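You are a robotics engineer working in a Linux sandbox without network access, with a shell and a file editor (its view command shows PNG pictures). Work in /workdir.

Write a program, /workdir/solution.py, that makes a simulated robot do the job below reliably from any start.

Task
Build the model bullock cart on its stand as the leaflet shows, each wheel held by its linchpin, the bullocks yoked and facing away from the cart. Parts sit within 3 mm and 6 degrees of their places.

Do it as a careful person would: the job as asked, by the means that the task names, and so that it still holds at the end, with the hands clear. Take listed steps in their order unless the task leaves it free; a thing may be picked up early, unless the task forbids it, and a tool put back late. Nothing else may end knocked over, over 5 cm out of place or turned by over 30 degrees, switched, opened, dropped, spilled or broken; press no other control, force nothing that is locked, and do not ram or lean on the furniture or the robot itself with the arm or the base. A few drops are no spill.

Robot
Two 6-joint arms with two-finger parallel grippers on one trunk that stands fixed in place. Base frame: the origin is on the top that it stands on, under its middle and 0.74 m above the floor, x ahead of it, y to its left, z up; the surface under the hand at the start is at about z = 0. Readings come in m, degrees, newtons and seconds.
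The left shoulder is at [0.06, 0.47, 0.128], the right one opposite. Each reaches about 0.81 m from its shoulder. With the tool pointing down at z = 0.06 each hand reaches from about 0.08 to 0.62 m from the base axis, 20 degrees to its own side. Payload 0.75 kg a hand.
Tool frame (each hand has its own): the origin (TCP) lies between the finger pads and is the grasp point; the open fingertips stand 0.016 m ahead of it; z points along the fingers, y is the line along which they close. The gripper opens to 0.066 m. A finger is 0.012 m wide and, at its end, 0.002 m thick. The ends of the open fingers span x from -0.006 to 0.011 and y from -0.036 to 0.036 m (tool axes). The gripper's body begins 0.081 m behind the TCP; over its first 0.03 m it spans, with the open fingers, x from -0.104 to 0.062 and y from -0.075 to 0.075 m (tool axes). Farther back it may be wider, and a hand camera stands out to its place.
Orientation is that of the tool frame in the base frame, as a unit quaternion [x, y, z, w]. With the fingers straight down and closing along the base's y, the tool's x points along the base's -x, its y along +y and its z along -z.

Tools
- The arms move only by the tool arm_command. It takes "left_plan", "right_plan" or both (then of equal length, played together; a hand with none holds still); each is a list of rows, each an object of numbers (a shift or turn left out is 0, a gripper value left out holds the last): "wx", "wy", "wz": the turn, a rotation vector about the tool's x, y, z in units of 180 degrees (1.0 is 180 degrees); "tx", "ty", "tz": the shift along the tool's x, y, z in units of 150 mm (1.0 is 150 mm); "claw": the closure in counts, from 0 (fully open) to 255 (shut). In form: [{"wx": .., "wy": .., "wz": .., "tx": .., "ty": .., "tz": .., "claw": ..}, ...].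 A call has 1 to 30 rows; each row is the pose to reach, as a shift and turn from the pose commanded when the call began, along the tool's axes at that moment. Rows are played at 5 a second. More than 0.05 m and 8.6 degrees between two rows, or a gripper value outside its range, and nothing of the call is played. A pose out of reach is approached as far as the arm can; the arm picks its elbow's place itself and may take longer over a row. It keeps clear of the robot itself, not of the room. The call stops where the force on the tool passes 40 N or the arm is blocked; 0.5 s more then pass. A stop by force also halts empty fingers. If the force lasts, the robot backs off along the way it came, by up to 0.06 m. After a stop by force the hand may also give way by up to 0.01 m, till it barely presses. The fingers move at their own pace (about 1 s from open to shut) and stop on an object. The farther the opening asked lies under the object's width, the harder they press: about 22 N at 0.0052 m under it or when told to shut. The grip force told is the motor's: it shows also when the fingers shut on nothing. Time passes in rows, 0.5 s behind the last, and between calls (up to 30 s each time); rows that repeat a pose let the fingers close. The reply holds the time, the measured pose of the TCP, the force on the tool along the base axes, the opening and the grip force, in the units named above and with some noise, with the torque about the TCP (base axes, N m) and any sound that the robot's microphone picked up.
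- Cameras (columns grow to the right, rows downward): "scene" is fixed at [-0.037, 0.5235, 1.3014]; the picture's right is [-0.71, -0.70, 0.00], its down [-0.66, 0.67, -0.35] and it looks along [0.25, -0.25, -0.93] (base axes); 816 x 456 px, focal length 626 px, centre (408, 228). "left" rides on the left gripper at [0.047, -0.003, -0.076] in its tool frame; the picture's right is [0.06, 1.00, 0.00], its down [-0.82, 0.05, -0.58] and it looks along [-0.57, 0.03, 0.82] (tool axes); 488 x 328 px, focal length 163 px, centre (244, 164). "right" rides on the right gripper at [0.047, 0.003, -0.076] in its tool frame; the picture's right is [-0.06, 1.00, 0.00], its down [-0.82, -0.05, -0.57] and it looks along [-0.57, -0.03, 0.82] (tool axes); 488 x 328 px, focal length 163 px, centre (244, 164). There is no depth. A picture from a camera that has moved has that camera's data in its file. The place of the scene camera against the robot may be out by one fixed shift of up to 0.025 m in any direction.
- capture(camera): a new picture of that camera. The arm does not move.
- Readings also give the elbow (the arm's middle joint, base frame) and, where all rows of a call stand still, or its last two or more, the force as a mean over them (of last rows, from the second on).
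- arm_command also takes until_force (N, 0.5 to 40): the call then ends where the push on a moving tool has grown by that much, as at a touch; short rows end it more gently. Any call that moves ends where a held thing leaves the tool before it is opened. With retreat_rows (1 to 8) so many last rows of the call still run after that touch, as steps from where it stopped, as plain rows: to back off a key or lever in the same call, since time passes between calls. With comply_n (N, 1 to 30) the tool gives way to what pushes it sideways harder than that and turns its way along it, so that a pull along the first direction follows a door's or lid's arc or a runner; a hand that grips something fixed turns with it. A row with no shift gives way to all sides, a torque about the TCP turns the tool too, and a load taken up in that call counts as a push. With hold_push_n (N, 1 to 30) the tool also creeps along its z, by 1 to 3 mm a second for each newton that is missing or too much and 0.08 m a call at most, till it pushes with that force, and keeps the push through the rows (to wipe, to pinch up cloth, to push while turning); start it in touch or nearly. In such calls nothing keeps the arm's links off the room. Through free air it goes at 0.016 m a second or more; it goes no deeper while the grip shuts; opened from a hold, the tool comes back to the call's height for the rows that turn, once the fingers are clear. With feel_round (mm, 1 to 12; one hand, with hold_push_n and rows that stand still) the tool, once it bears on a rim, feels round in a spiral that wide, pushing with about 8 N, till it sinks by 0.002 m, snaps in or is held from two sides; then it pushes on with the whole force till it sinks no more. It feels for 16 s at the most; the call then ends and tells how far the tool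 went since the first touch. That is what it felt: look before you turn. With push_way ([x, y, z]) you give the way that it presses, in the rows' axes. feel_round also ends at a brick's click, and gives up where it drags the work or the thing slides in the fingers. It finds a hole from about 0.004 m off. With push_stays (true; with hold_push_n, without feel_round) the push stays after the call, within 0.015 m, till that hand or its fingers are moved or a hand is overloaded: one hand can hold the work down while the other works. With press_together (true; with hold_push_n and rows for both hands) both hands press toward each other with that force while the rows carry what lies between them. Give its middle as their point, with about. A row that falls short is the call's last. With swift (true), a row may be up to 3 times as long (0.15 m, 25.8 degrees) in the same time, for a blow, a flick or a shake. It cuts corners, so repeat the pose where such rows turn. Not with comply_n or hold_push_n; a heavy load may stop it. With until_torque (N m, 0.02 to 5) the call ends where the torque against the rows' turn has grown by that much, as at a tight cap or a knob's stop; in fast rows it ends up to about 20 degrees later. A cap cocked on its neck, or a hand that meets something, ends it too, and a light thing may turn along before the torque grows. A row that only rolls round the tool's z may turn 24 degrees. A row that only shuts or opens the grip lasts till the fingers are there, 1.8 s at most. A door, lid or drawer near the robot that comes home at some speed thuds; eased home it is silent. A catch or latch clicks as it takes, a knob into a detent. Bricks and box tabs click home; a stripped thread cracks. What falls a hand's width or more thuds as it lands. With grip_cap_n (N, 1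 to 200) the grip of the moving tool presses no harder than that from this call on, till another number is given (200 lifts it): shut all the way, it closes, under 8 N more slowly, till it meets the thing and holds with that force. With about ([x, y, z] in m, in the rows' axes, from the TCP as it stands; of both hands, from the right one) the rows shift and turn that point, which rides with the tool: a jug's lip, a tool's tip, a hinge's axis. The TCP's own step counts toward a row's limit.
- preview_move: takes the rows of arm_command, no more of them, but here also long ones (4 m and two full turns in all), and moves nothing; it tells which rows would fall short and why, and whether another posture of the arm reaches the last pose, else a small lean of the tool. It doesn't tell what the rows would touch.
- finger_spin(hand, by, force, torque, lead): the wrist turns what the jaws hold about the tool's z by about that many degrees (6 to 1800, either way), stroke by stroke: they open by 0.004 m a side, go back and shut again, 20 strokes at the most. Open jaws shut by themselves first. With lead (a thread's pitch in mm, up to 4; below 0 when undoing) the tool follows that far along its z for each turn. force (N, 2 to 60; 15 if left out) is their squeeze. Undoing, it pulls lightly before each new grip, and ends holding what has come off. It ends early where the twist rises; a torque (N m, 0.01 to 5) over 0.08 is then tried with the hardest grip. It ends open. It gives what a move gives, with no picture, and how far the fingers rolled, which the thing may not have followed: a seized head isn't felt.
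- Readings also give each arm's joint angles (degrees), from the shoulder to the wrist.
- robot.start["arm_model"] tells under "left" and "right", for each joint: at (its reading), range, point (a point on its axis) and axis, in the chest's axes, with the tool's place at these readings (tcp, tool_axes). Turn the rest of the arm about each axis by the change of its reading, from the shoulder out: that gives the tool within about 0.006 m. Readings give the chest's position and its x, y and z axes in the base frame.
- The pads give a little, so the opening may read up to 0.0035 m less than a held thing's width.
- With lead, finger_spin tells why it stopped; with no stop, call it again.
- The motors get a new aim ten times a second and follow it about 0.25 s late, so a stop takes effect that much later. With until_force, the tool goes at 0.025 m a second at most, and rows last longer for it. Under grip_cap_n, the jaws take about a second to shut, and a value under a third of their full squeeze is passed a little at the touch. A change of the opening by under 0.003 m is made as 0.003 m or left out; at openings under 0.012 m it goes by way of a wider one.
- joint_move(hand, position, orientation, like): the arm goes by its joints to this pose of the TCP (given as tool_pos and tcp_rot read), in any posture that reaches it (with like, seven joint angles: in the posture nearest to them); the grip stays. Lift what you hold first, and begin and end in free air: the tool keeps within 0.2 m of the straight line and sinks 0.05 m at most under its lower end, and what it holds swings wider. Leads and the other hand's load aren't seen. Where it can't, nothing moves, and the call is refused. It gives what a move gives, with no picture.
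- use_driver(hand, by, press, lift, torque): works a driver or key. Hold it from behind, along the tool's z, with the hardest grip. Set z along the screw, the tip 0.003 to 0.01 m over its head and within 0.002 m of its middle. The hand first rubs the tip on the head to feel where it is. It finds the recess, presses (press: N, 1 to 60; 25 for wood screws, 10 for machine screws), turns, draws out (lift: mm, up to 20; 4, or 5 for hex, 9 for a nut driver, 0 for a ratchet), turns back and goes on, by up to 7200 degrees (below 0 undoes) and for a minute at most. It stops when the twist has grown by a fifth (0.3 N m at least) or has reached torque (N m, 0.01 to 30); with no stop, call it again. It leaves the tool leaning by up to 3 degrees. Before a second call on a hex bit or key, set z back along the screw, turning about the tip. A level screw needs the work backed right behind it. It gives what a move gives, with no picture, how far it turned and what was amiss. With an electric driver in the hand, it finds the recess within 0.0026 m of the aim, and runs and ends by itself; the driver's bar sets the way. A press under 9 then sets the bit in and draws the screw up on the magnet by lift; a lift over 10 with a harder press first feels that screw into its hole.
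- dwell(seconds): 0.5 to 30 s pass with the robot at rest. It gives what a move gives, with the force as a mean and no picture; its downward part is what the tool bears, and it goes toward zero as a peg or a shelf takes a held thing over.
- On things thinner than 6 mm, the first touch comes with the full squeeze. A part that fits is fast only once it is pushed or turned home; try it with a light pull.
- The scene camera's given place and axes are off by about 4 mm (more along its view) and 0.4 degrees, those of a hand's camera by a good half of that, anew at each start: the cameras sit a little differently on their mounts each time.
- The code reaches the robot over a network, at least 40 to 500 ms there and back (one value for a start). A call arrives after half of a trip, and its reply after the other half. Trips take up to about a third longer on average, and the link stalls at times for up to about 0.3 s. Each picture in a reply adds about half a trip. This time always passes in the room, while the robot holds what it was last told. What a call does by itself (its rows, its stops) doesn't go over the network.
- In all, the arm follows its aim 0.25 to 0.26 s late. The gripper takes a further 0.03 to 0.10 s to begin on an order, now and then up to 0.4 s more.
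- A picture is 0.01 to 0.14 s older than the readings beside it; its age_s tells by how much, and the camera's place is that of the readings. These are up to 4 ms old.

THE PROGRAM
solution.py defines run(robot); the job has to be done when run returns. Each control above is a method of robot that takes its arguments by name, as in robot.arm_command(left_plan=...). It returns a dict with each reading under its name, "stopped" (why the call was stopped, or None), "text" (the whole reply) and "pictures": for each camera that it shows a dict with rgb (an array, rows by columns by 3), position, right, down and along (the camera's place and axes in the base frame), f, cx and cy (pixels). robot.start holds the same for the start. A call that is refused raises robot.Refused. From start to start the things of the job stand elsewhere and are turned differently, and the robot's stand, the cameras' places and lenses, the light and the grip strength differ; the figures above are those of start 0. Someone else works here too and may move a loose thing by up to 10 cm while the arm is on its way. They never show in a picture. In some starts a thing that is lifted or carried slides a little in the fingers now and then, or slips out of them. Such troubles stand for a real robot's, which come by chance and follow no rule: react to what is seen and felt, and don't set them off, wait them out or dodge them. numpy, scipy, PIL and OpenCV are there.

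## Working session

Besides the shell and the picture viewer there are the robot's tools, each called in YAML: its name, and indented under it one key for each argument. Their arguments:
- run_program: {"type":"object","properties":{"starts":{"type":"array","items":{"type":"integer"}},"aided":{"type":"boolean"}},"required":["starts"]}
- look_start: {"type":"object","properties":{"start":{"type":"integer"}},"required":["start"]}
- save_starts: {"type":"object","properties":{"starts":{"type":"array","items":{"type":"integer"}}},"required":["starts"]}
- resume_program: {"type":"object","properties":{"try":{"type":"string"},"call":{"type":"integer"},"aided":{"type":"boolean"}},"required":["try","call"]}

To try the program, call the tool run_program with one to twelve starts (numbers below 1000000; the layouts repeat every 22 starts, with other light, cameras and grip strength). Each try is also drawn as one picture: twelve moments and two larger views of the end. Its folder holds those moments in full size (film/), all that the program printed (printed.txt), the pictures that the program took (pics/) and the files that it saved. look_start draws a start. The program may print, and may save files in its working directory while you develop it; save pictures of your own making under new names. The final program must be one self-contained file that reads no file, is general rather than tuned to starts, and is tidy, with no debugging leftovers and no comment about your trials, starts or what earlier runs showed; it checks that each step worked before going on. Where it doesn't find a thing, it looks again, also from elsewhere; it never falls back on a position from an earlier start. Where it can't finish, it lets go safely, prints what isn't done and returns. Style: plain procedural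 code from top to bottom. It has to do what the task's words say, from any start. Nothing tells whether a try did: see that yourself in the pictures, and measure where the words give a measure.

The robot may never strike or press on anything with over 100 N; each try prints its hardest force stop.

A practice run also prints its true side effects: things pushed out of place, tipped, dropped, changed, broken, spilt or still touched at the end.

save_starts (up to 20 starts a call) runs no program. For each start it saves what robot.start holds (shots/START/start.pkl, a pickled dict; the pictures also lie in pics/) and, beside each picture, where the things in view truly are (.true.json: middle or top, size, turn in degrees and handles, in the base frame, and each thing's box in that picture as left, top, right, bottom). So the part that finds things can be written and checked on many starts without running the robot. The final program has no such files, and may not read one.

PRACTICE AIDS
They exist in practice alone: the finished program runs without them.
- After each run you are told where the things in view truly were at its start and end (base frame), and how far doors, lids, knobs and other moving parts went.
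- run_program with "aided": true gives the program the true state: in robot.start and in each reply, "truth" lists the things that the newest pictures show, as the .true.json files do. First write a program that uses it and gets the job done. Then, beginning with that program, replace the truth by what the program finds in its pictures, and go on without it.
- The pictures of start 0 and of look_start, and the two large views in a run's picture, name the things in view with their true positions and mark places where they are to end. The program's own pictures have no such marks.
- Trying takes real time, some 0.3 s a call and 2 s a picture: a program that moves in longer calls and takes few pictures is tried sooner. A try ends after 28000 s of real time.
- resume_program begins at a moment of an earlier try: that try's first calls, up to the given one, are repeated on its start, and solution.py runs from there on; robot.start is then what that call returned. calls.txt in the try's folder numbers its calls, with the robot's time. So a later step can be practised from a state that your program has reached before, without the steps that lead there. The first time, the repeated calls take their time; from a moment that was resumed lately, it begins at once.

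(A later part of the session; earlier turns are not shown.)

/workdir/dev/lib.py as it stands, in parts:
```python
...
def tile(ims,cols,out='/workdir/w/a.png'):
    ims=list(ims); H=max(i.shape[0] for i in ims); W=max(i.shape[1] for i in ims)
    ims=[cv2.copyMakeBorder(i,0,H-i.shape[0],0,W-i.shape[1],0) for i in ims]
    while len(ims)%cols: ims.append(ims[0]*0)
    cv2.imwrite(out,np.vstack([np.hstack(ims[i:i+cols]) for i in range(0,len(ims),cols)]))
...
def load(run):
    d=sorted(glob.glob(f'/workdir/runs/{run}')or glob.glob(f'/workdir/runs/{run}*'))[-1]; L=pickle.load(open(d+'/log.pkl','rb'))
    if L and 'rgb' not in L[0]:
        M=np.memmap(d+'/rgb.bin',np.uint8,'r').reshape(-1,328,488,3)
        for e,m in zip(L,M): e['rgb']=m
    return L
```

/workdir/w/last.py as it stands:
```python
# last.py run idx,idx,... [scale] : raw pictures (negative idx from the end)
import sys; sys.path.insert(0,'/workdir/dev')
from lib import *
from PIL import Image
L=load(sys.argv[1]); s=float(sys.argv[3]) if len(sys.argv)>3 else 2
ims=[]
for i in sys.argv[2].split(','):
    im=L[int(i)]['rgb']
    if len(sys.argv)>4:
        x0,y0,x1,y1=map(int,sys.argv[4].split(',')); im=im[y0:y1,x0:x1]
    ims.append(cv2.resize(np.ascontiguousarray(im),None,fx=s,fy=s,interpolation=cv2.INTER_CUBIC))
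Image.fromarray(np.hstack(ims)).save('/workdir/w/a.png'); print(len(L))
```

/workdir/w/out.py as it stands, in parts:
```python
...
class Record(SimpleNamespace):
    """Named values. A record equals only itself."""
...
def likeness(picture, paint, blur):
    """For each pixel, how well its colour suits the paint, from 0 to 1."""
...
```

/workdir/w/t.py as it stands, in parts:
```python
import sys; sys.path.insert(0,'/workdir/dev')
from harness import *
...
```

```bash
cd /workdir; export OMP_NUM_THREADS=1; cat src/p3_edges.py; python3 w/last.py 097_start47 14,22,23 1.3
```

```text
# ---------------------------------------------------------------- fitting a shape to a picture
# In this part a "pose" is that of a shape in the camera's frame.

CHANCE_MERIT = 0.35
TO_LIGHT = np.float32((np.arange(256) / 255) ** 2.2)

# Ranges of hue (degrees), richness and brightness within which a pixel shows a paint.
# Richness is the saturation, raised toward yellow because glare shifts warm colours that way.
ANY_HUE = (-999, 999)
PAINTS = {
    "red": [((-10, 12), (0.42, 9), (0.18, 2))],
    "black": [(ANY_HUE, (-1, 0.5), (-1, 0.42))],
    "tyre": [((-10, 16), (0.42, 9), (0.18, 2)), ((-20, 20), (0.08, 0.45), (0.3, 0.8)),
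             (ANY_HUE, (-1, 0.55), (-1, 0.55))],
    "orange": [((7, 31), (0.62, 9), (0.3, 2)), ((17, 36), (0.38, 9), (0.88, 2))],
    "brass": [((23, 63), (0.65, 9), (0.14, 2))],
    "yellow": [((33, 66), (0.7, 9), (0.2, 2))],
    "green": [((85, 150), (0.6, 9), (0.12, 2))],
    "blue": [((210, 255), (0.5, 9), (0.12, 2))],
    "pink": [((-35, -8), (0.35, 9), (0.2, 2))],
    "pine": [((29, 90), (0.17, 0.7), (0.2, 2))],
    "brown": [((13, 34), (0.2, 0.8), (0.12, 2))],
    "white": [(ANY_HUE, (-1, 0.35), (0.42, 2))],
    "grey": [(ANY_HUE, (-1, 0.28), (0.15, 2))],
}


@lru_cache(8)
def colour_levels(picture):
    image = np.float32(picture.rgb) / 255
    sharper = image + 0.5 * (cv2.GaussianBlur(image, (0, 0), 0.7) - cv2.GaussianBlur(image, (0, 0), 2))
    hue, saturation, value = cv2.split(cv2.cvtColor(np.clip(sharper, 0, 1), cv2.COLOR_RGB2HSV))
    hue = (hue + 80) % 360 - 80
    return hue, saturation * (1 + 0.05 * np.clip(hue - 30, 0, 30)), value


@lru_cache(80)
def likeness(picture, paint, blur):
    """For each pixel, how well its colour suits the paint, from 0 to 1."""
    if blur:
        return cv2.GaussianBlur(likeness(picture, paint, 0), (0, 0), blur)
    best = 0
    for ranges in PAINTS[paint]:
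        like = 1
        for level, (low, high), soft in zip(colour_levels(picture), ranges, (6, 0.18, 0.12)):
            like = like * np.clip(0.5 + np.minimum(level - low, high - level) / soft, 0, 1)
        best = np.maximum(best, like)
    if paint == "brass":
        # A narrow glint beside brass is brass too.
        glint = cv2.morphologyEx(picture.rgb[..., 1], cv2.MORPH_TOPHAT, np.ones((9, 9)))
        best = np.maximum(best, np.clip(np.float32(glint) / 25 - 0.6, 0, 1) * cv2.dilate(best, np.ones((7, 7))))
    return best


@lru_cache(24)
def edge_maps(picture, blur):
    """For eight directions, one below the other, how near (0 to 255) each pixel is to an edge that faces that way."""
    if blur:
        grown = cv2.dilate(edge_maps(picture, 0), np.ones((2 * blur - 1, 2 * blur - 1)))
        return cv2.GaussianBlur(grown, (0, 0), 0.7 * blur)
    dx, dy = (cv2.Sobel(picture.rgb, cv2.CV_32F, k, 1 - k, scale=0.057) for k in (1, 0))
    xx, xy, yy = (cv2.transform(product, np.ones((1, 3))) for product in (dx * dx, dx * dy, dy * dy))
    peak = cv2.dilate(xx + yy, np.ones((3, 3))) + 1e-3
    ways = np.array([(np.cos(a) ** 2, np.sin(2 * a), np.sin(a) ** 2) for a in np.arange(8) * np.pi / 8], np.float32)
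    facing = np.tensordot(ways, [xx, xy, yy] / peak, 1) ** 2
    return cv2.convertScaleAbs(np.vstack(facing * np.clip((peak**0.5 - 2) / 6, 0, 1)), alpha=255)


def pixels(picture, points):
    scale = picture.f / np.maximum(points[..., 2], 1e-3)
    return np.stack([points[..., k] * scale + picture.centre[k] for k in (0, 1)], -1)


def in_frame(picture, uv, border=3):
    height, width = picture.rgb.shape[:2]
    return (abs(uv[..., 0] - width / 2) < width / 2 - border) & (abs(uv[..., 1] - height / 2) < height / 2 - border)


def read_at(image, uv):
    return cv2.remap(image, uv.astype(np.float32), None, cv2.INTER_LINEAR, borderMode=cv2.BORDER_REPLICATE)


def crossing(solid, eye, rays, grown):
    """Where rays enter and leave a solid, as fractions of their length."""
    slope = solid.normals @ rays.T + 1e-13
    at = (solid.offsets + grown - solid.normals @ eye)[:, None] / slope
    return np.where(slope < 0, at, -9).max(0), np.where(slope > 0, at, 9).min(0)


def hidden(form, pose, points, halo=0.0):
    """Which points lie behind a shape, or within an angle of its outline."""
    eye, rays = -pose[:3, 3] @ pose[:3, :3], points @ pose[:3, :3]
    length, middles = norm(rays, axis=1), form.middles - eye
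    distance, ahead = norm(middles, axis=1), unit(rays) @ middles.T
    grown = distance * halo if halo else np.full(len(distance), -0.15 * MM)
    nearest = np.clip(ahead, 0, length[:, None])
    close = distance**2 - 2 * nearest * ahead + nearest**2 < (form.radii + 2 * abs(grown)) ** 2
    behind = np.zeros(len(points), bool)
    for k in np.flatnonzero(close.any(0)):
        solid, i = form.solids[k], np.flatnonzero(close[:, k] & ~behind)
        enter, leave = crossing(solid, eye, rays[i], grown[k])
        leave = np.minimum(leave, 1 - (0.2 * MM + 3 * max(grown[k], 0)) / length[i])
        hit = (enter < leave) & (leave > 0)
        for hole in solid.holes:
            opens, closes = crossing(hole, eye, rays[i], abs(grown[k]) + 0.01 * MM)
            hit &= (opens > enter) | (closes < leave)
        behind[i[hit]] = True
    return behind


def outline(picture, form, pose, blockers):
    """Points, some pixels apart, along the edges of a shape that the camera sees."""
    step = 1.5 if form.radius < 0.03 else 2.5
    to_eye = -pose[:3, 3] @ pose[:3, :3] - form.starts
    seen_a, seen_b = (to_eye * form.face_a).sum(1) > 0, (to_eye * form.face_b).sum(1) > 0
    rim = seen_a != seen_b
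    starts, ends = apply(pose, form.starts), apply(pose, form.ends)
    edge = np.flatnonzero((rim | (form.kind != SMOOTH) & seen_a) & (np.maximum(starts[:, 2], ends[:, 2]) > 0.02))
    a, b = starts[edge], ends[edge]
    cut = a + (b - a) * ((0.02 - a[:, 2:]) / (b[:, 2:] - a[:, 2:] + 1e-12))
    a, b = np.where(a[:, 2:] < 0.02, cut, a), np.where(b[:, 2:] < 0.02, cut, b)
    run = pixels(picture, b) - pixels(picture, a)
    marks = np.r_[0, np.cumsum(norm(run, axis=1))]
    along = np.arange(step / 2, marks[-1], step)
    i = np.searchsorted(marks, along) - 1
    part = ((along - marks[i]) / (marks[i + 1] - marks[i]))[:, None]
    points = a[i] + (b - a)[i] * part * a[i, 2:] / (part * a[i, 2:] + (1 - part) * b[i, 2:])
    keep = np.flatnonzero(in_frame(picture, pixels(picture, points)))
    keep = keep[~hidden(form, pose, points[keep])]
    for other, where in blockers:
        keep = keep[~hidden(other, where, points[keep], 1.5 / picture.f)]
    points, edge, normal = points[keep], edge[i[keep]], unit(run[i[keep]])[:, ::-1] * (1, -1)
    slope = np.c_[normal, -(normal * points[:, :2]).sum(1) / points[:, 2]] * picture.f / points[:, 2:]
    slope = slope @ pose[:3, :3]
    outward = np.where((slope * (form.face_a + form.face_b)[edge]).sum(1) < 0, -1, 1)[:, None]
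    slope = np.c_[slope, np.cross(apply(inv(pose), points), slope)] * outward
    uv, normal, outer = pixels(picture, points), normal * outward, rim[edge]
    beyond = np.c_[(uv + 2 * normal - picture.centre) / picture.f, np.ones(len(uv))]
    outer[outer] = ~hidden(form, pose, beyond[outer])
    return Record(points=points, uv=uv, normal=normal, slope=slope, rim=rim[edge], outer=outer,
                  paint=form.paint[edge], edge=edge, weight=np.where(outer | (form.kind[edge] == MOUTH), 1, 0.3))


def across(edges, offsets, aside=0.0):
    """Pixel positions on lines across the edges."""
    start = edges.uv + aside * edges.normal[:, ::-1] * (1, -1)
    return start[:, None] + np.asarray(offsets)[:, None] * edges.normal[:, None]


def paint_merit(picture, edges, uv, blur=0):
    """How well the colours on either side of each edge point would suit it at some pixel positions."""
    merit, step = np.full(uv.shape[:2], 0.7), edges.normal[:, None] * (1.5 + 0.6 * blur)
    for paint in PAINTS.keys() & set(edges.paint):
        i = edges.paint == paint
        inside, outside = (read_at(likeness(picture, paint, 0.6 * blur), uv[i] + s * step[i]) for s in (-1, 1))
        merit[i] = np.where(edges.outer[i, None], inside * (1 - 0.9 * outside), 0.8 * np.maximum(inside, outside))
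    return merit


def merits(picture, edges, poses, blur):
    """How well an outline lies on the picture after each of some motions in the camera's frame."""
    uv = pixels(picture, np.einsum("kij,nj->nki", poses[:, :3, :3], edges.points, optimize=True) + poses[:, :3, 3])
    layer = np.rint(np.arctan2(*edges.normal.T[::-1]) / np.pi * 8) % 8
    sharp = read_at(edge_maps(picture, blur), uv + np.outer(layer, (0, len(picture.rgb)))[:, None]) / np.float32(255)
    colour = paint_merit(picture, edges, uv, blur)
    merit = np.where(in_frame(picture, uv, 0), 0.3 * sharp + 0.4 * sharp * colour + 0.3 * colour, 0.3)
    return np.average(merit, 0, edges.weight)


def motions(pose, about, twists):
    """Twists of a shape about one of its points, as motions in the camera's frame."""
    moves = np.tile(frame(), (len(twists), 1, 1))
    moves[:, :3, :3], moves[:, :3, 3] = Rotation.from_rotvec(twists[:, 3:]).as_matrix(), twists[:, :3]
    return pose @ frame(about) @ moves @ inv(pose @ frame(about))


def thinned(edges, count):
    step = len(edges.uv) // count + 1
    return Record(**{name: column[::step] for name, column in vars(edges).items()})


def rough_fits(picture, form, pose, doubt, blockers):
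    """A few poses within the doubt that suit the picture, from a search that narrows step by step."""
    carry, chance = adjoint(frame(-form.middle)), np.random.default_rng(0)
    root = np.linalg.cholesky(carry @ doubt @ carry.T + 1e-14 * np.eye(6))
    first = outline(picture, form, pose, blockers)
    to_pixels = first.slope @ inv(carry) @ root
    wide = np.percentile(norm(to_pixels, axis=1), 75)
    leaders, size = [np.zeros(6)], 1.15
    for stage in range(int(np.clip(np.log2(wide + 0.1) + 2, 2, 6))):
        blur, found = int(np.clip(size * wide / 5, 1, 5)), []
        for leader in leaders:
            start = motions(pose, form.middle, leader[None] @ root.T)[0]
            edges = outline(picture, form, start @ pose, blockers) if stage else first
            if len(edges.uv) < 8:
                continue
            share, edges = min(edges.weight.sum() / first.weight.sum(), 1.25), thinned(edges, 110)
            tries = leader + chance.normal(size=(240 if stage else 1500, 6)) * size
            for _ in range(2):
                moves = motions(pose, form.middle, tries @ root.T) @ inv(start)
                score = 70 * share * (merits(picture, edges, moves, blur) - CHANCE_MERIT) - 0.5 * (tries**2).sum(1)
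                order = np.argsort(-score)[:len(tries) // 20]
                found += zip(score[order], tries[order])
                tries = np.repeat(tries[order], 12, 0) + chance.normal(size=(12 * len(order), 6)) * size * 0.35
        leaders = []
        for _, candidate in sorted(found, key=lambda pair: -pair[0]):
            if all(np.std(to_pixels @ (candidate - other)) > max(0.35 * size * wide, 1) for other in leaders):
                leaders.append(candidate)
            if len(leaders) >= (5 if size * wide > 4 else 3):
                break
        size *= 0.5
    return [move @ pose for move in motions(pose, form.middle, np.reshape(leaders, (-1, 6)) @ root.T)]


def match_edges(picture, edges, reach):
    """For each edge point, how far off the picture's edge is and how far that can be trusted."""
    offsets = np.arange(-reach - 1, reach + 1.01, 0.25)
    image = cv2.LUT(picture.rgb, TO_LIGHT)
    light = sum(read_at(image, across(edges, offsets, aside)) for aside in (-1, 0, 1)) / 3
    change = norm((light[:, 4:] - light[:, :-4]) * 116 * (light.mean(1, keepdims=True) + 0.004) ** -0.55, axis=2)
    offsets, before, here, after = offsets[3:-3], change[:, :-2], change[:, 1:-1], change[:, 2:]
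    colour = 0.4 + 0.6 * paint_merit(picture, edges, across(edges, offsets))
    peaks = (here >= before) & (here > after)
    merit = peaks * np.minimum(here, 25) ** 0.7 * colour * np.exp(-((offsets / reach) ** 2))
    at = np.arange(len(merit)), merit.argmax(1)
    bend = np.minimum(before[at] - 2 * here[at] + after[at], -1e-6)
    trust = np.clip((here[at] - 3) / 9, 0, 1) * (merit[at] > 0)
    return offsets[at[1]] + 0.125 * (before[at] - after[at]) / bend, trust, colour[at]


def crowded(edges):
    """Edge points with a second edge so close beside them that the two blur into one."""
    i, j = cKDTree(edges.uv).query_pairs(3, output_type="ndarray").T
    apart = abs(((edges.uv[i] - edges.uv[j]) * edges.normal[i]).sum(1))
    twin = (abs((edges.normal[i] * edges.normal[j]).sum(1)) > 0.93) & (apart > 0.5) & (apart < 2.3)
    return np.isin(np.arange(len(edges.uv)), np.r_[i[twin], j[twin]])


def fine_fit(picture, form, pose, expected, doubt, blockers):
    """Least-squares fit of the edges: the pose, its normal equations and how well it is borne out."""
    prior = np.diag(np.full(7, 1 / 0.25**2))
    prior[:6, :6] = inv(doubt + 1e-14 * np.eye(6))
    for reach in (3.5, 2.2, 1.5):
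        edges = outline(picture, form, pose, blockers)
        if len(edges.uv) < 12:
            return None
        error, trust, colour = match_edges(picture, edges, reach)
        base = trust * colour * np.where(crowded(edges), 0.3, 2) * np.where(edges.rim, 1, 0.5)
        # The seventh unknown is how much fatter the outline looks than it is.
        slope, step = np.c_[edges.slope, edges.rim], np.zeros(7)
        pull = prior @ np.r_[to_twist(inv(expected) @ pose), 0]
        for scale in np.array([2, 1.4, 1, 1]) * reach / 3.2:
            weighted = slope.T * base / (1 + ((error - slope @ step) / scale) ** 2) ** 2
            step = np.linalg.solve(weighted @ slope + prior, weighted @ error - pull)
        anchor, pose = pose, pose @ from_twist(step[:6])
    matrix, vector = weighted @ slope, weighted @ error
    share = matrix[:6, 6] / (matrix[6, 6] + prior[6, 6])
    edges.good = (trust > 0.25) & (abs(error - slope @ step) < 0.8)
    colour = paint_merit(picture, edges, edges.uv[:, None])[:, 0]
    close = np.minimum(2 * trust, 1) / (1 + ((error - slope @ step) / 0.7) ** 4)
    return Record(pose=pose, anchor=anchor, edges=edges, count=int(edges.good.sum()),
                  matrix=matrix[:6, :6] - np.outer(share, matrix[6, :6]), vector=vector[:6] - share * vector[6],
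                  support=np.average(edges.good, weights=edges.weight),
                  merit=np.average(0.4 * close + 0.4 * close * colour + 0.2 * colour, weights=edges.weight))
82
```

View /workdir/w/a.png

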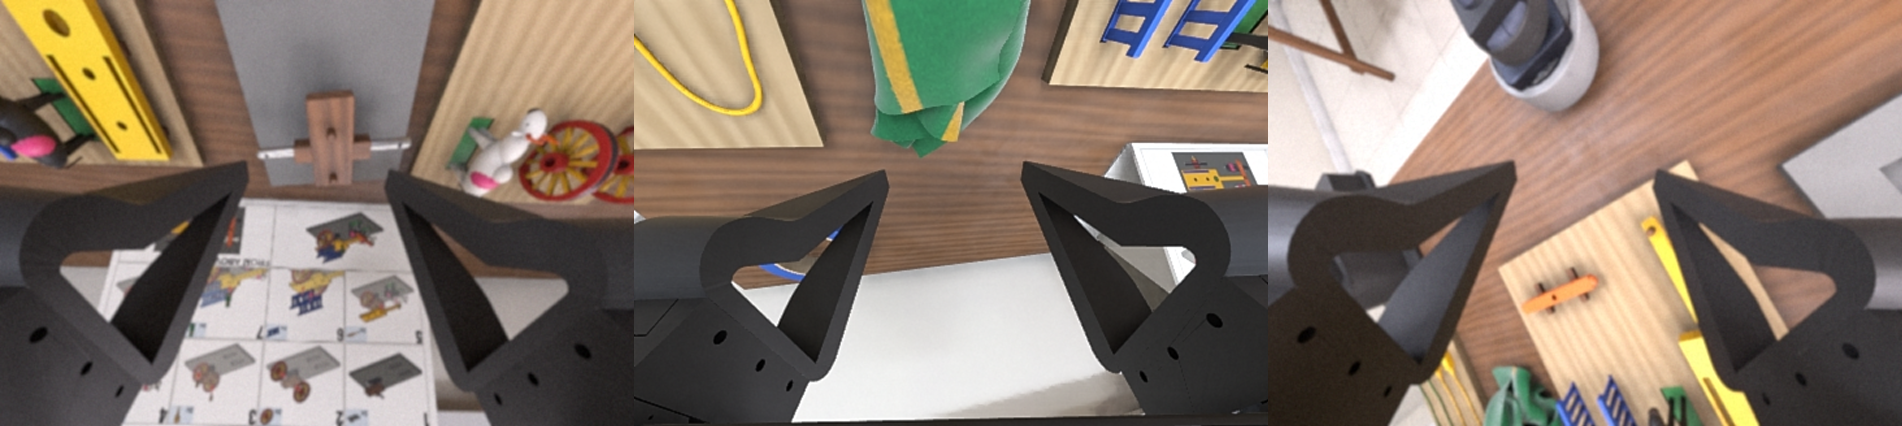

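```bash
cd /workdir; export OMP_NUM_THREADS=1; cat > w/pc.py <<'E'
# pc.py run from to [name] [paint] : crops at the true boxes, with the paint mask
import sys; sys.path.insert(0,'/workdir/dev')
from lib import *
from PIL import Image
L=load(sys.argv[1]); name=sys.argv[4] if len(sys.argv)>4 else 'linch'; paint=sys.argv[5] if len(sys.argv)>5 else 'brass'; ims=[]
for i in range(int(sys.argv[2]),min(int(sys.argv[3]),len(L))):
    e=L[i]
    for t in e['truth'] or []:
        if name in t['name'] and t.get('box') is not None:
            b=t['box']; b=b.get(e['side']) if isinstance(b,dict) else b
            if b is None or max(b[2]-b[0],b[3]-b[1])<16: continue
            cx,cy=int((b[0]+b[2])/2),int((b[1]+b[3])/2); r=26
            if not(r<=cx<488-r and r<=cy<328-r): continue
            p=Record(rgb=np.ascontiguousarray(e['rgb'])); m=np.uint8(255*likeness(p,paint,0))
            c=np.vstack([p.rgb[cy-r:cy+r,cx-r:cx+r],np.dstack([m]*3)[cy-r:cy+r,cx-r:cx+r]]); c=cv2.resize(c,None,fx=3,fy=3,interpolation=cv2.INTER_NEAREST)
            cv2.putText(c,f"{i}{e['side'][0]} {int(t['centre'][1]*1e3)}",(2,12),0,.4,(255,255,255)); ims.append(c)
print(len(ims)); tile(ims[:20],10)
E
python3 - <<'E'
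import sys; sys.path.insert(0,'dev')
from lib import *
L=load('097_start47'); print([t for t in L[26]['truth'] if 'linch' in t['name']])
E
python3 w/pc.py 097_start47 0 82
```

```text
[{'name': 'brass linchpin', 'centre': [0.214, 0.62, 0.006], 'size': [0.012, 0.012, 0.037], 'yaw': -34.0, 'tilt': 90, 'foot_top_z': [0.0, 0.012]}, {'name': 'brass linchpin', 'centre': [0.191, 0.448, 0.006], 'size': [0.012, 0.012, 0.037], 'yaw': 3.0, 'tilt': 90, 'foot_top_z': [0.0, 0.012]}]
0Traceback (most recent call last):
  File "/workdir/w/pc.py", line 17, in <module>
    print(len(ims)); tile(ims[:20],10)
                     ~~~~^^^^^^^^^^^^^
  File "/workdir/dev/lib.py", line 20, in tile
    ims=list(ims); H=max(i.shape[0] for i in ims); W=max(i.shape[1] for i in ims)
                     ~~~^^^^^^^^^^^^^^^^^^^^^^^^^
ValueError: max() iterable argument is empty
```

View /workdir/w/a.png

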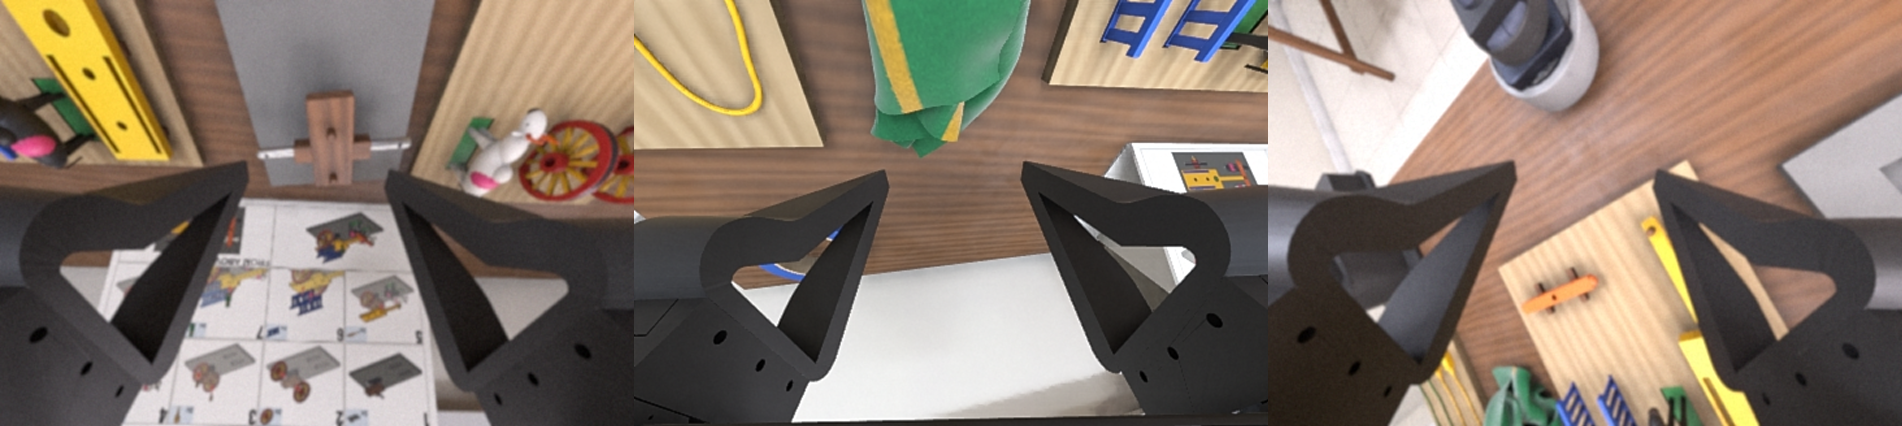

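```bash
cd /workdir; sed -n 1,44p dev/harness.py; cat w/replay.py; cat w/d2.py; sed -n 100,140p src/p4_filter.py
```

```text
"""development only: logging, truth"""
from lib import *
import lib,os
LOG=[]; T0=time.time(); NPIC=[0]; TRUTH={}
np.set_printoptions(precision=2,suppress=True,linewidth=200)
OUT=open('notes.txt','w') if os.getcwd().startswith('/workdir/runs') else sys.stdout
def note(*a):
    OUT.write(f'[{Rob.calls}] '+' '.join(f'{x:.2f}' if isinstance(x,float) else str(x) for x in a)+'\n'); OUT.flush()
def say(*a): note(*a); print(f'[{Rob.calls}]',*[f'{x:.2f}' if isinstance(x,float) else x for x in a])
class Rob:
    calls=0
    def __init__(s,robot): s.r=robot; s.start=robot.start; s.Refused=robot.Refused; s.keep(robot.start); s.last=robot.start
    def keep(s,r):
        if r.get('truth'):
            s.truth=r['truth']
            for t in r['truth']: TRUTH.setdefault(t['name'],[]).append(t)
    def __getattr__(s,n):
        if n.startswith('__'): raise AttributeError(n)
        def f(**kw):
            r=getattr(s.r,n)(**kw); Rob.calls+=1; s.keep(r)
            if n!='capture': s.last=r
            if r.get('stopped') or 'out of reach' in r.get('text',''): note('!!',n,r.get('stopped'),' '.join(l for l in r['text'].split('\n') if not l.startswith(('left_','right_','chest')))[:400])
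            return r
        return f
def state():
    return dict(span=world.span,uneven=None,doubt=world.doubt.copy(),bodies={b.name:dict(pose=b.pose.copy(),parent=b.parent and b.parent.name,known=b.known,**({k:np.copy(getattr(b,k)) for k in('joints','offsets','lag','command','gap')} if b.side else {}),
        held=b.held.name if b.side and b.held else None,extra={k:v for k,v in vars(b).items() if k in('done','tries','misses','goal')}) for b in world.bodies})
def restore(S):
    world.doubt=S['doubt'].copy(); world.span=S.get('span',(-1,1)); world.uneven=S.get('uneven') or cKDTree([(9,9)]); N={b.name:b for b in world.bodies}
    for n,d in S['bodies'].items():
        b=N[{'left board':'first board','right board':'second board'}.get(n,n)]; b.pose=d['pose'].copy(); b.parent=N.get(d['parent']); b.known=d['known']; vars(b).update(d.get('extra',{}))
        if b.side:
            for k in('joints','offsets','lag','command'): setattr(b,k,d[k].copy())
            b.gap=float(d['gap']); b.form=hand_shape(b.gap); b.held=N.get(d['held'])
def checkpoint(tag=''):
    pickle.dump(dict(state(),uneven=getattr(world,'uneven',None)),open(f'cp{Rob.calls}.pkl','wb')); note('CHECKPOINT',Rob.calls,tag,'real %.0f'%(time.time()-T0))
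_take=lib.take_picture
def take_picture(arm):
    p=_take(arm); p.n=len(LOG)
    with open('rgb.bin','ab') as f: f.write(p.rgb.astype(np.uint8).tobytes())
    LOG.append(dict(call=Rob.calls,side=arm.side,f=p.f,centre=p.centre,state=state(),fits=[],truth=getattr(world.robot,'truth',None)))
    return p
def log_try(b,g,ev): pass
lib.log_try=log_try
"""passive replay of an unlogged try: replay.py RUN START NPICS"""
import sys,glob,json; sys.path.insert(0,'/workdir/dev')
from harness import *
from PIL import Image
run,n,N=sys.argv[1],sys.argv[2],int(sys.argv[3])
st=pickle.load(open(f'/workdir/shots/{n}/start.pkl','rb')); files=[f for f in sorted(glob.glob(f'/workdir/runs/{run}/pics/*.png'),key=lambda f:int(f.split('/')[-1].split('_')[0])) if '/000_' not in f]
def cam(d): return frame(d['position'],Rotation.from_matrix(np.c_[d['right'],d['down'],d['along']]).as_matrix())
class Fake:
    Refused=KeyError; start=st; k=0
    def __init__(s):
        s.tool={a:frame(st[a+'_tool_pos'],Rotation.from_quat(st[a+'_tcp_rot']).as_matrix()) for a in SHOULDER}; s.gap={a:.066 for a in SHOULDER}
        s.mount={a:inv(s.tool[a])@cam(st['pictures'][a]) for a in SHOULDER}
    def reply(s):
        r=dict(stopped=None,text='')
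        for a in SHOULDER: r.update({a+'_tool_pos':s.tool[a][:3,3],a+'_tcp_rot':Rotation.from_matrix(s.tool[a][:3,:3]).as_quat(),a+'_finger_gap':s.gap[a]})
        return r
    def joint_move(s,**k): return s.reply()
    def preview_move(s,**k): return s.reply()
    def arm_command(s,**k):
        for a in world.arms:
            if a.side+'_plan' in k:
                r=k[a.side+'_plan'][-1]; t=tool_at(a.side,a.command)@from_twist(np.array([r[x] for x in('tx','ty','tz','wx','wy','wz')])*np.repeat([.15,np.pi],3))
                q=joints_at(a.side,t); q=q+softness(a,q)[0]
                if abs(q-a.joints).max()>.012: s.tool[a.side]=tool_at(a.side,q)
                if 'claw' in r: s.gap[a.side]=.066*(1-r['claw']/255) or .0042
        return s.reply()
    def capture(s,camera):
        if s.k>=N: raise SystemExit
        f=files[s.k]; note('FILE',f.split('/')[-1],camera); assert camera in f; s.k+=1
        d=json.load(open(f[:-3]+'json')); d['rgb']=np.array(Image.open(f).convert('RGB')); s.tool[camera]=cam(d)@inv(s.mount[camera]); take_readings(s.reply())
        return dict(pictures={camera:d})
def settle(arm,line,*a,**k): play(arm,[command_for(arm,line[-1])])
lib.settle=settle; lib.off_line=lambda *a:0 if sum(1 for e in LOG if e.get('close'))>=0 and F.flip() else 1
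Fake.c=0
def flip(s): s.c+=1; return s.c%2==0
Fake.flip=flip
os.makedirs('/workdir/runs/rp',exist_ok=True); os.chdir('/workdir/runs/rp'); open('rgb.bin','w').close()
import harness; harness.OUT=open('notes.txt','w'); F=Fake()
try: lib.run(Rob(F))
finally: save()
# offline survey replay: d2.py N run...
import sys; sys.path.insert(0,'/workdir/w')
from rp import *
def corners_err(b,pose,T):
    cs=b.form.corners[::len(b.form.corners)//8]
    return min([norm(apply(pose@tw,cs)-apply(t,cs),axis=1).max() for tw in b.twins for t in T]+[999e-3])/MM
for run in sys.argv[2:]:
    B=boot(); L=load(run); P=[]; TR={}; N=int(sys.argv[1])
    for e in L[:22]:
        for t in e['truth'] or []:
            if t['name'] in NAMES and not any(norm(np.array(t['centre'])-u['centre'])<.012 for u in TR.setdefault(t['name'],[])) and len(TR[t['name']])<len(NAMES[t['name']]): TR[t['name']].append(t)
    for i in range(min(N,len(L))):
        for a in world.arms: d=L[i]['state']['bodies'][a.name]; set_joints(a,d['joints']); a.gap=float(d['gap']); a.form=hand_shape(a.gap)
        p=pic_at(L,i,B,False); p.i=i
        if i<4: see(p,p.arm,0)
        if i not in(0,2): P.append(p)
    out=[]; lib.note=lambda *a:out.append(a)
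    for b in world.landmarks+sorted(world.parts,key=lambda b:-b.form.radius):
        T=[truth_pose(t) for k,v in NAMES.items() if b.name in v or 'board' in k and 'board' in b.name for t in TR.get(k,[])]
        t0=time.time(); H=identify(b,P,2); A=truth_pose(TR['cart stand'][0])@inv(place_of(world.stand))
        if b.name=='second board':
            corners=np.vstack([apply(place_of(body),body.form.corners) for body in world.landmarks]); put(world.leaflet,frame((corners[:,0].max()+0.01,middle_of(world.stand)[1],0)),spread(1,1))
        e=corners_err(b,A@place_of(b),T) if b.known else -1
        if not b.known or e>8 or 'pin' in b.name: print(run[4:],b.name,b.known,'err %.1f'%e,'%.0fs'%(time.time()-t0),out[-1][3],'hunch',[int(min([norm(apply(A,h)-apply(t,b.form.middle)) for t in T]+[9])/MM) for h in H],flush=True)
    carry = adjoint(inv(fit.anchor) @ sight)
    floor = carry @ spread(distance * np.array([6e-4, 6e-4, 2e-3]), 0.08) @ carry.T
    weight = 1 / (1 + fit.count / 300)
    soften = inv(np.eye(6) + weight * fit.matrix @ floor) * weight

    def measure():
        pose, slope = relative(picture.arm.camera, body)
        return to_twist(inv(fit.anchor) @ pose), slope

    blend(measure, soften @ fit.matrix, soften @ fit.vector)


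def blockers_in(picture, but):
    """The shapes, with their poses in the camera's frame, that may hide the body but."""
    view = inv(place_of(picture.arm.camera))
    return [(body.form, view @ place_of(body)) for body in world.bodies
            if body.form and body.known and body is not but]


def best_fit(picture, form, expected, doubt, blockers):
    """The best fit of a shape within a doubt, or None if too little of it would be in view."""
    edges = outline(picture, form, expected, blockers)
    if len(edges.uv) < 10:
        return None
    wide = np.percentile(((edges.slope @ doubt) * edges.slope).sum(1), 90) ** 0.5
    starts = [expected] * int(wide < 3) + (rough_fits(picture, form, expected, doubt, blockers) if wide > 0.8 else [])
    fits = [fit for fit in (fine_fit(picture, form, start, expected, doubt, blockers) for start in starts) if fit]
    for fit in fits:
        off = to_twist(inv(expected @ frame(form.middle)) @ fit.pose @ frame(form.middle))
        off = adjoint(frame(form.middle)) @ off
        fit.surprise = off @ np.linalg.solve(doubt + spread(0.1, 0.05), off)
        fit.score = (fit.merit - CHANCE_MERIT) * min(fit.edges.weight.sum() / edges.weight.sum(), 1.25)
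        fit.score -= fit.surprise / 300
        fit.evidence = (fit.merit - CHANCE_MERIT) * fit.edges.weight.sum() ** 0.5 - 1
    return max(fits, key=lambda fit: fit.score, default=None)


def fit_body(picture, body, extra=0):
    """Fits a body near where the filter expects it, give or take an extra doubt."""
    expected, slope = relative(picture.arm.camera, body)
    return best_fit(picture, body.form, expected, slope @ world.doubt @ slope.T + extra, blockers_in(picture, body))
```

```bash
cd /workdir && ls && wc -l src/*.py && ls runs | tail -20
```

```text
dev
pics
runs
shots
solution.py
src
start0
w
   197 src/p1_geometry.py
   117 src/p2_shapes.py
   266 src/p3_edges.py
   140 src/p4_filter.py
   318 src/p5_motion.py
   208 src/p6_looking.py
   258 src/p6x_search.py
   304 src/p7_planning.py
   274 src/p8_actions.py
    68 src/p8x_pins.py
   192 src/p8y_stuck.py
    85 src/p9_job.py
  2427 total
094_start1
095_start23
095_start39
095_start52
095_start58
095_start65
096_start39
097_start44
097_start45
097_start46
097_start47
097_start48
097_start49
097_start50
097_start51
097_start61
097_start74
097_start80
097_start87
rp
```

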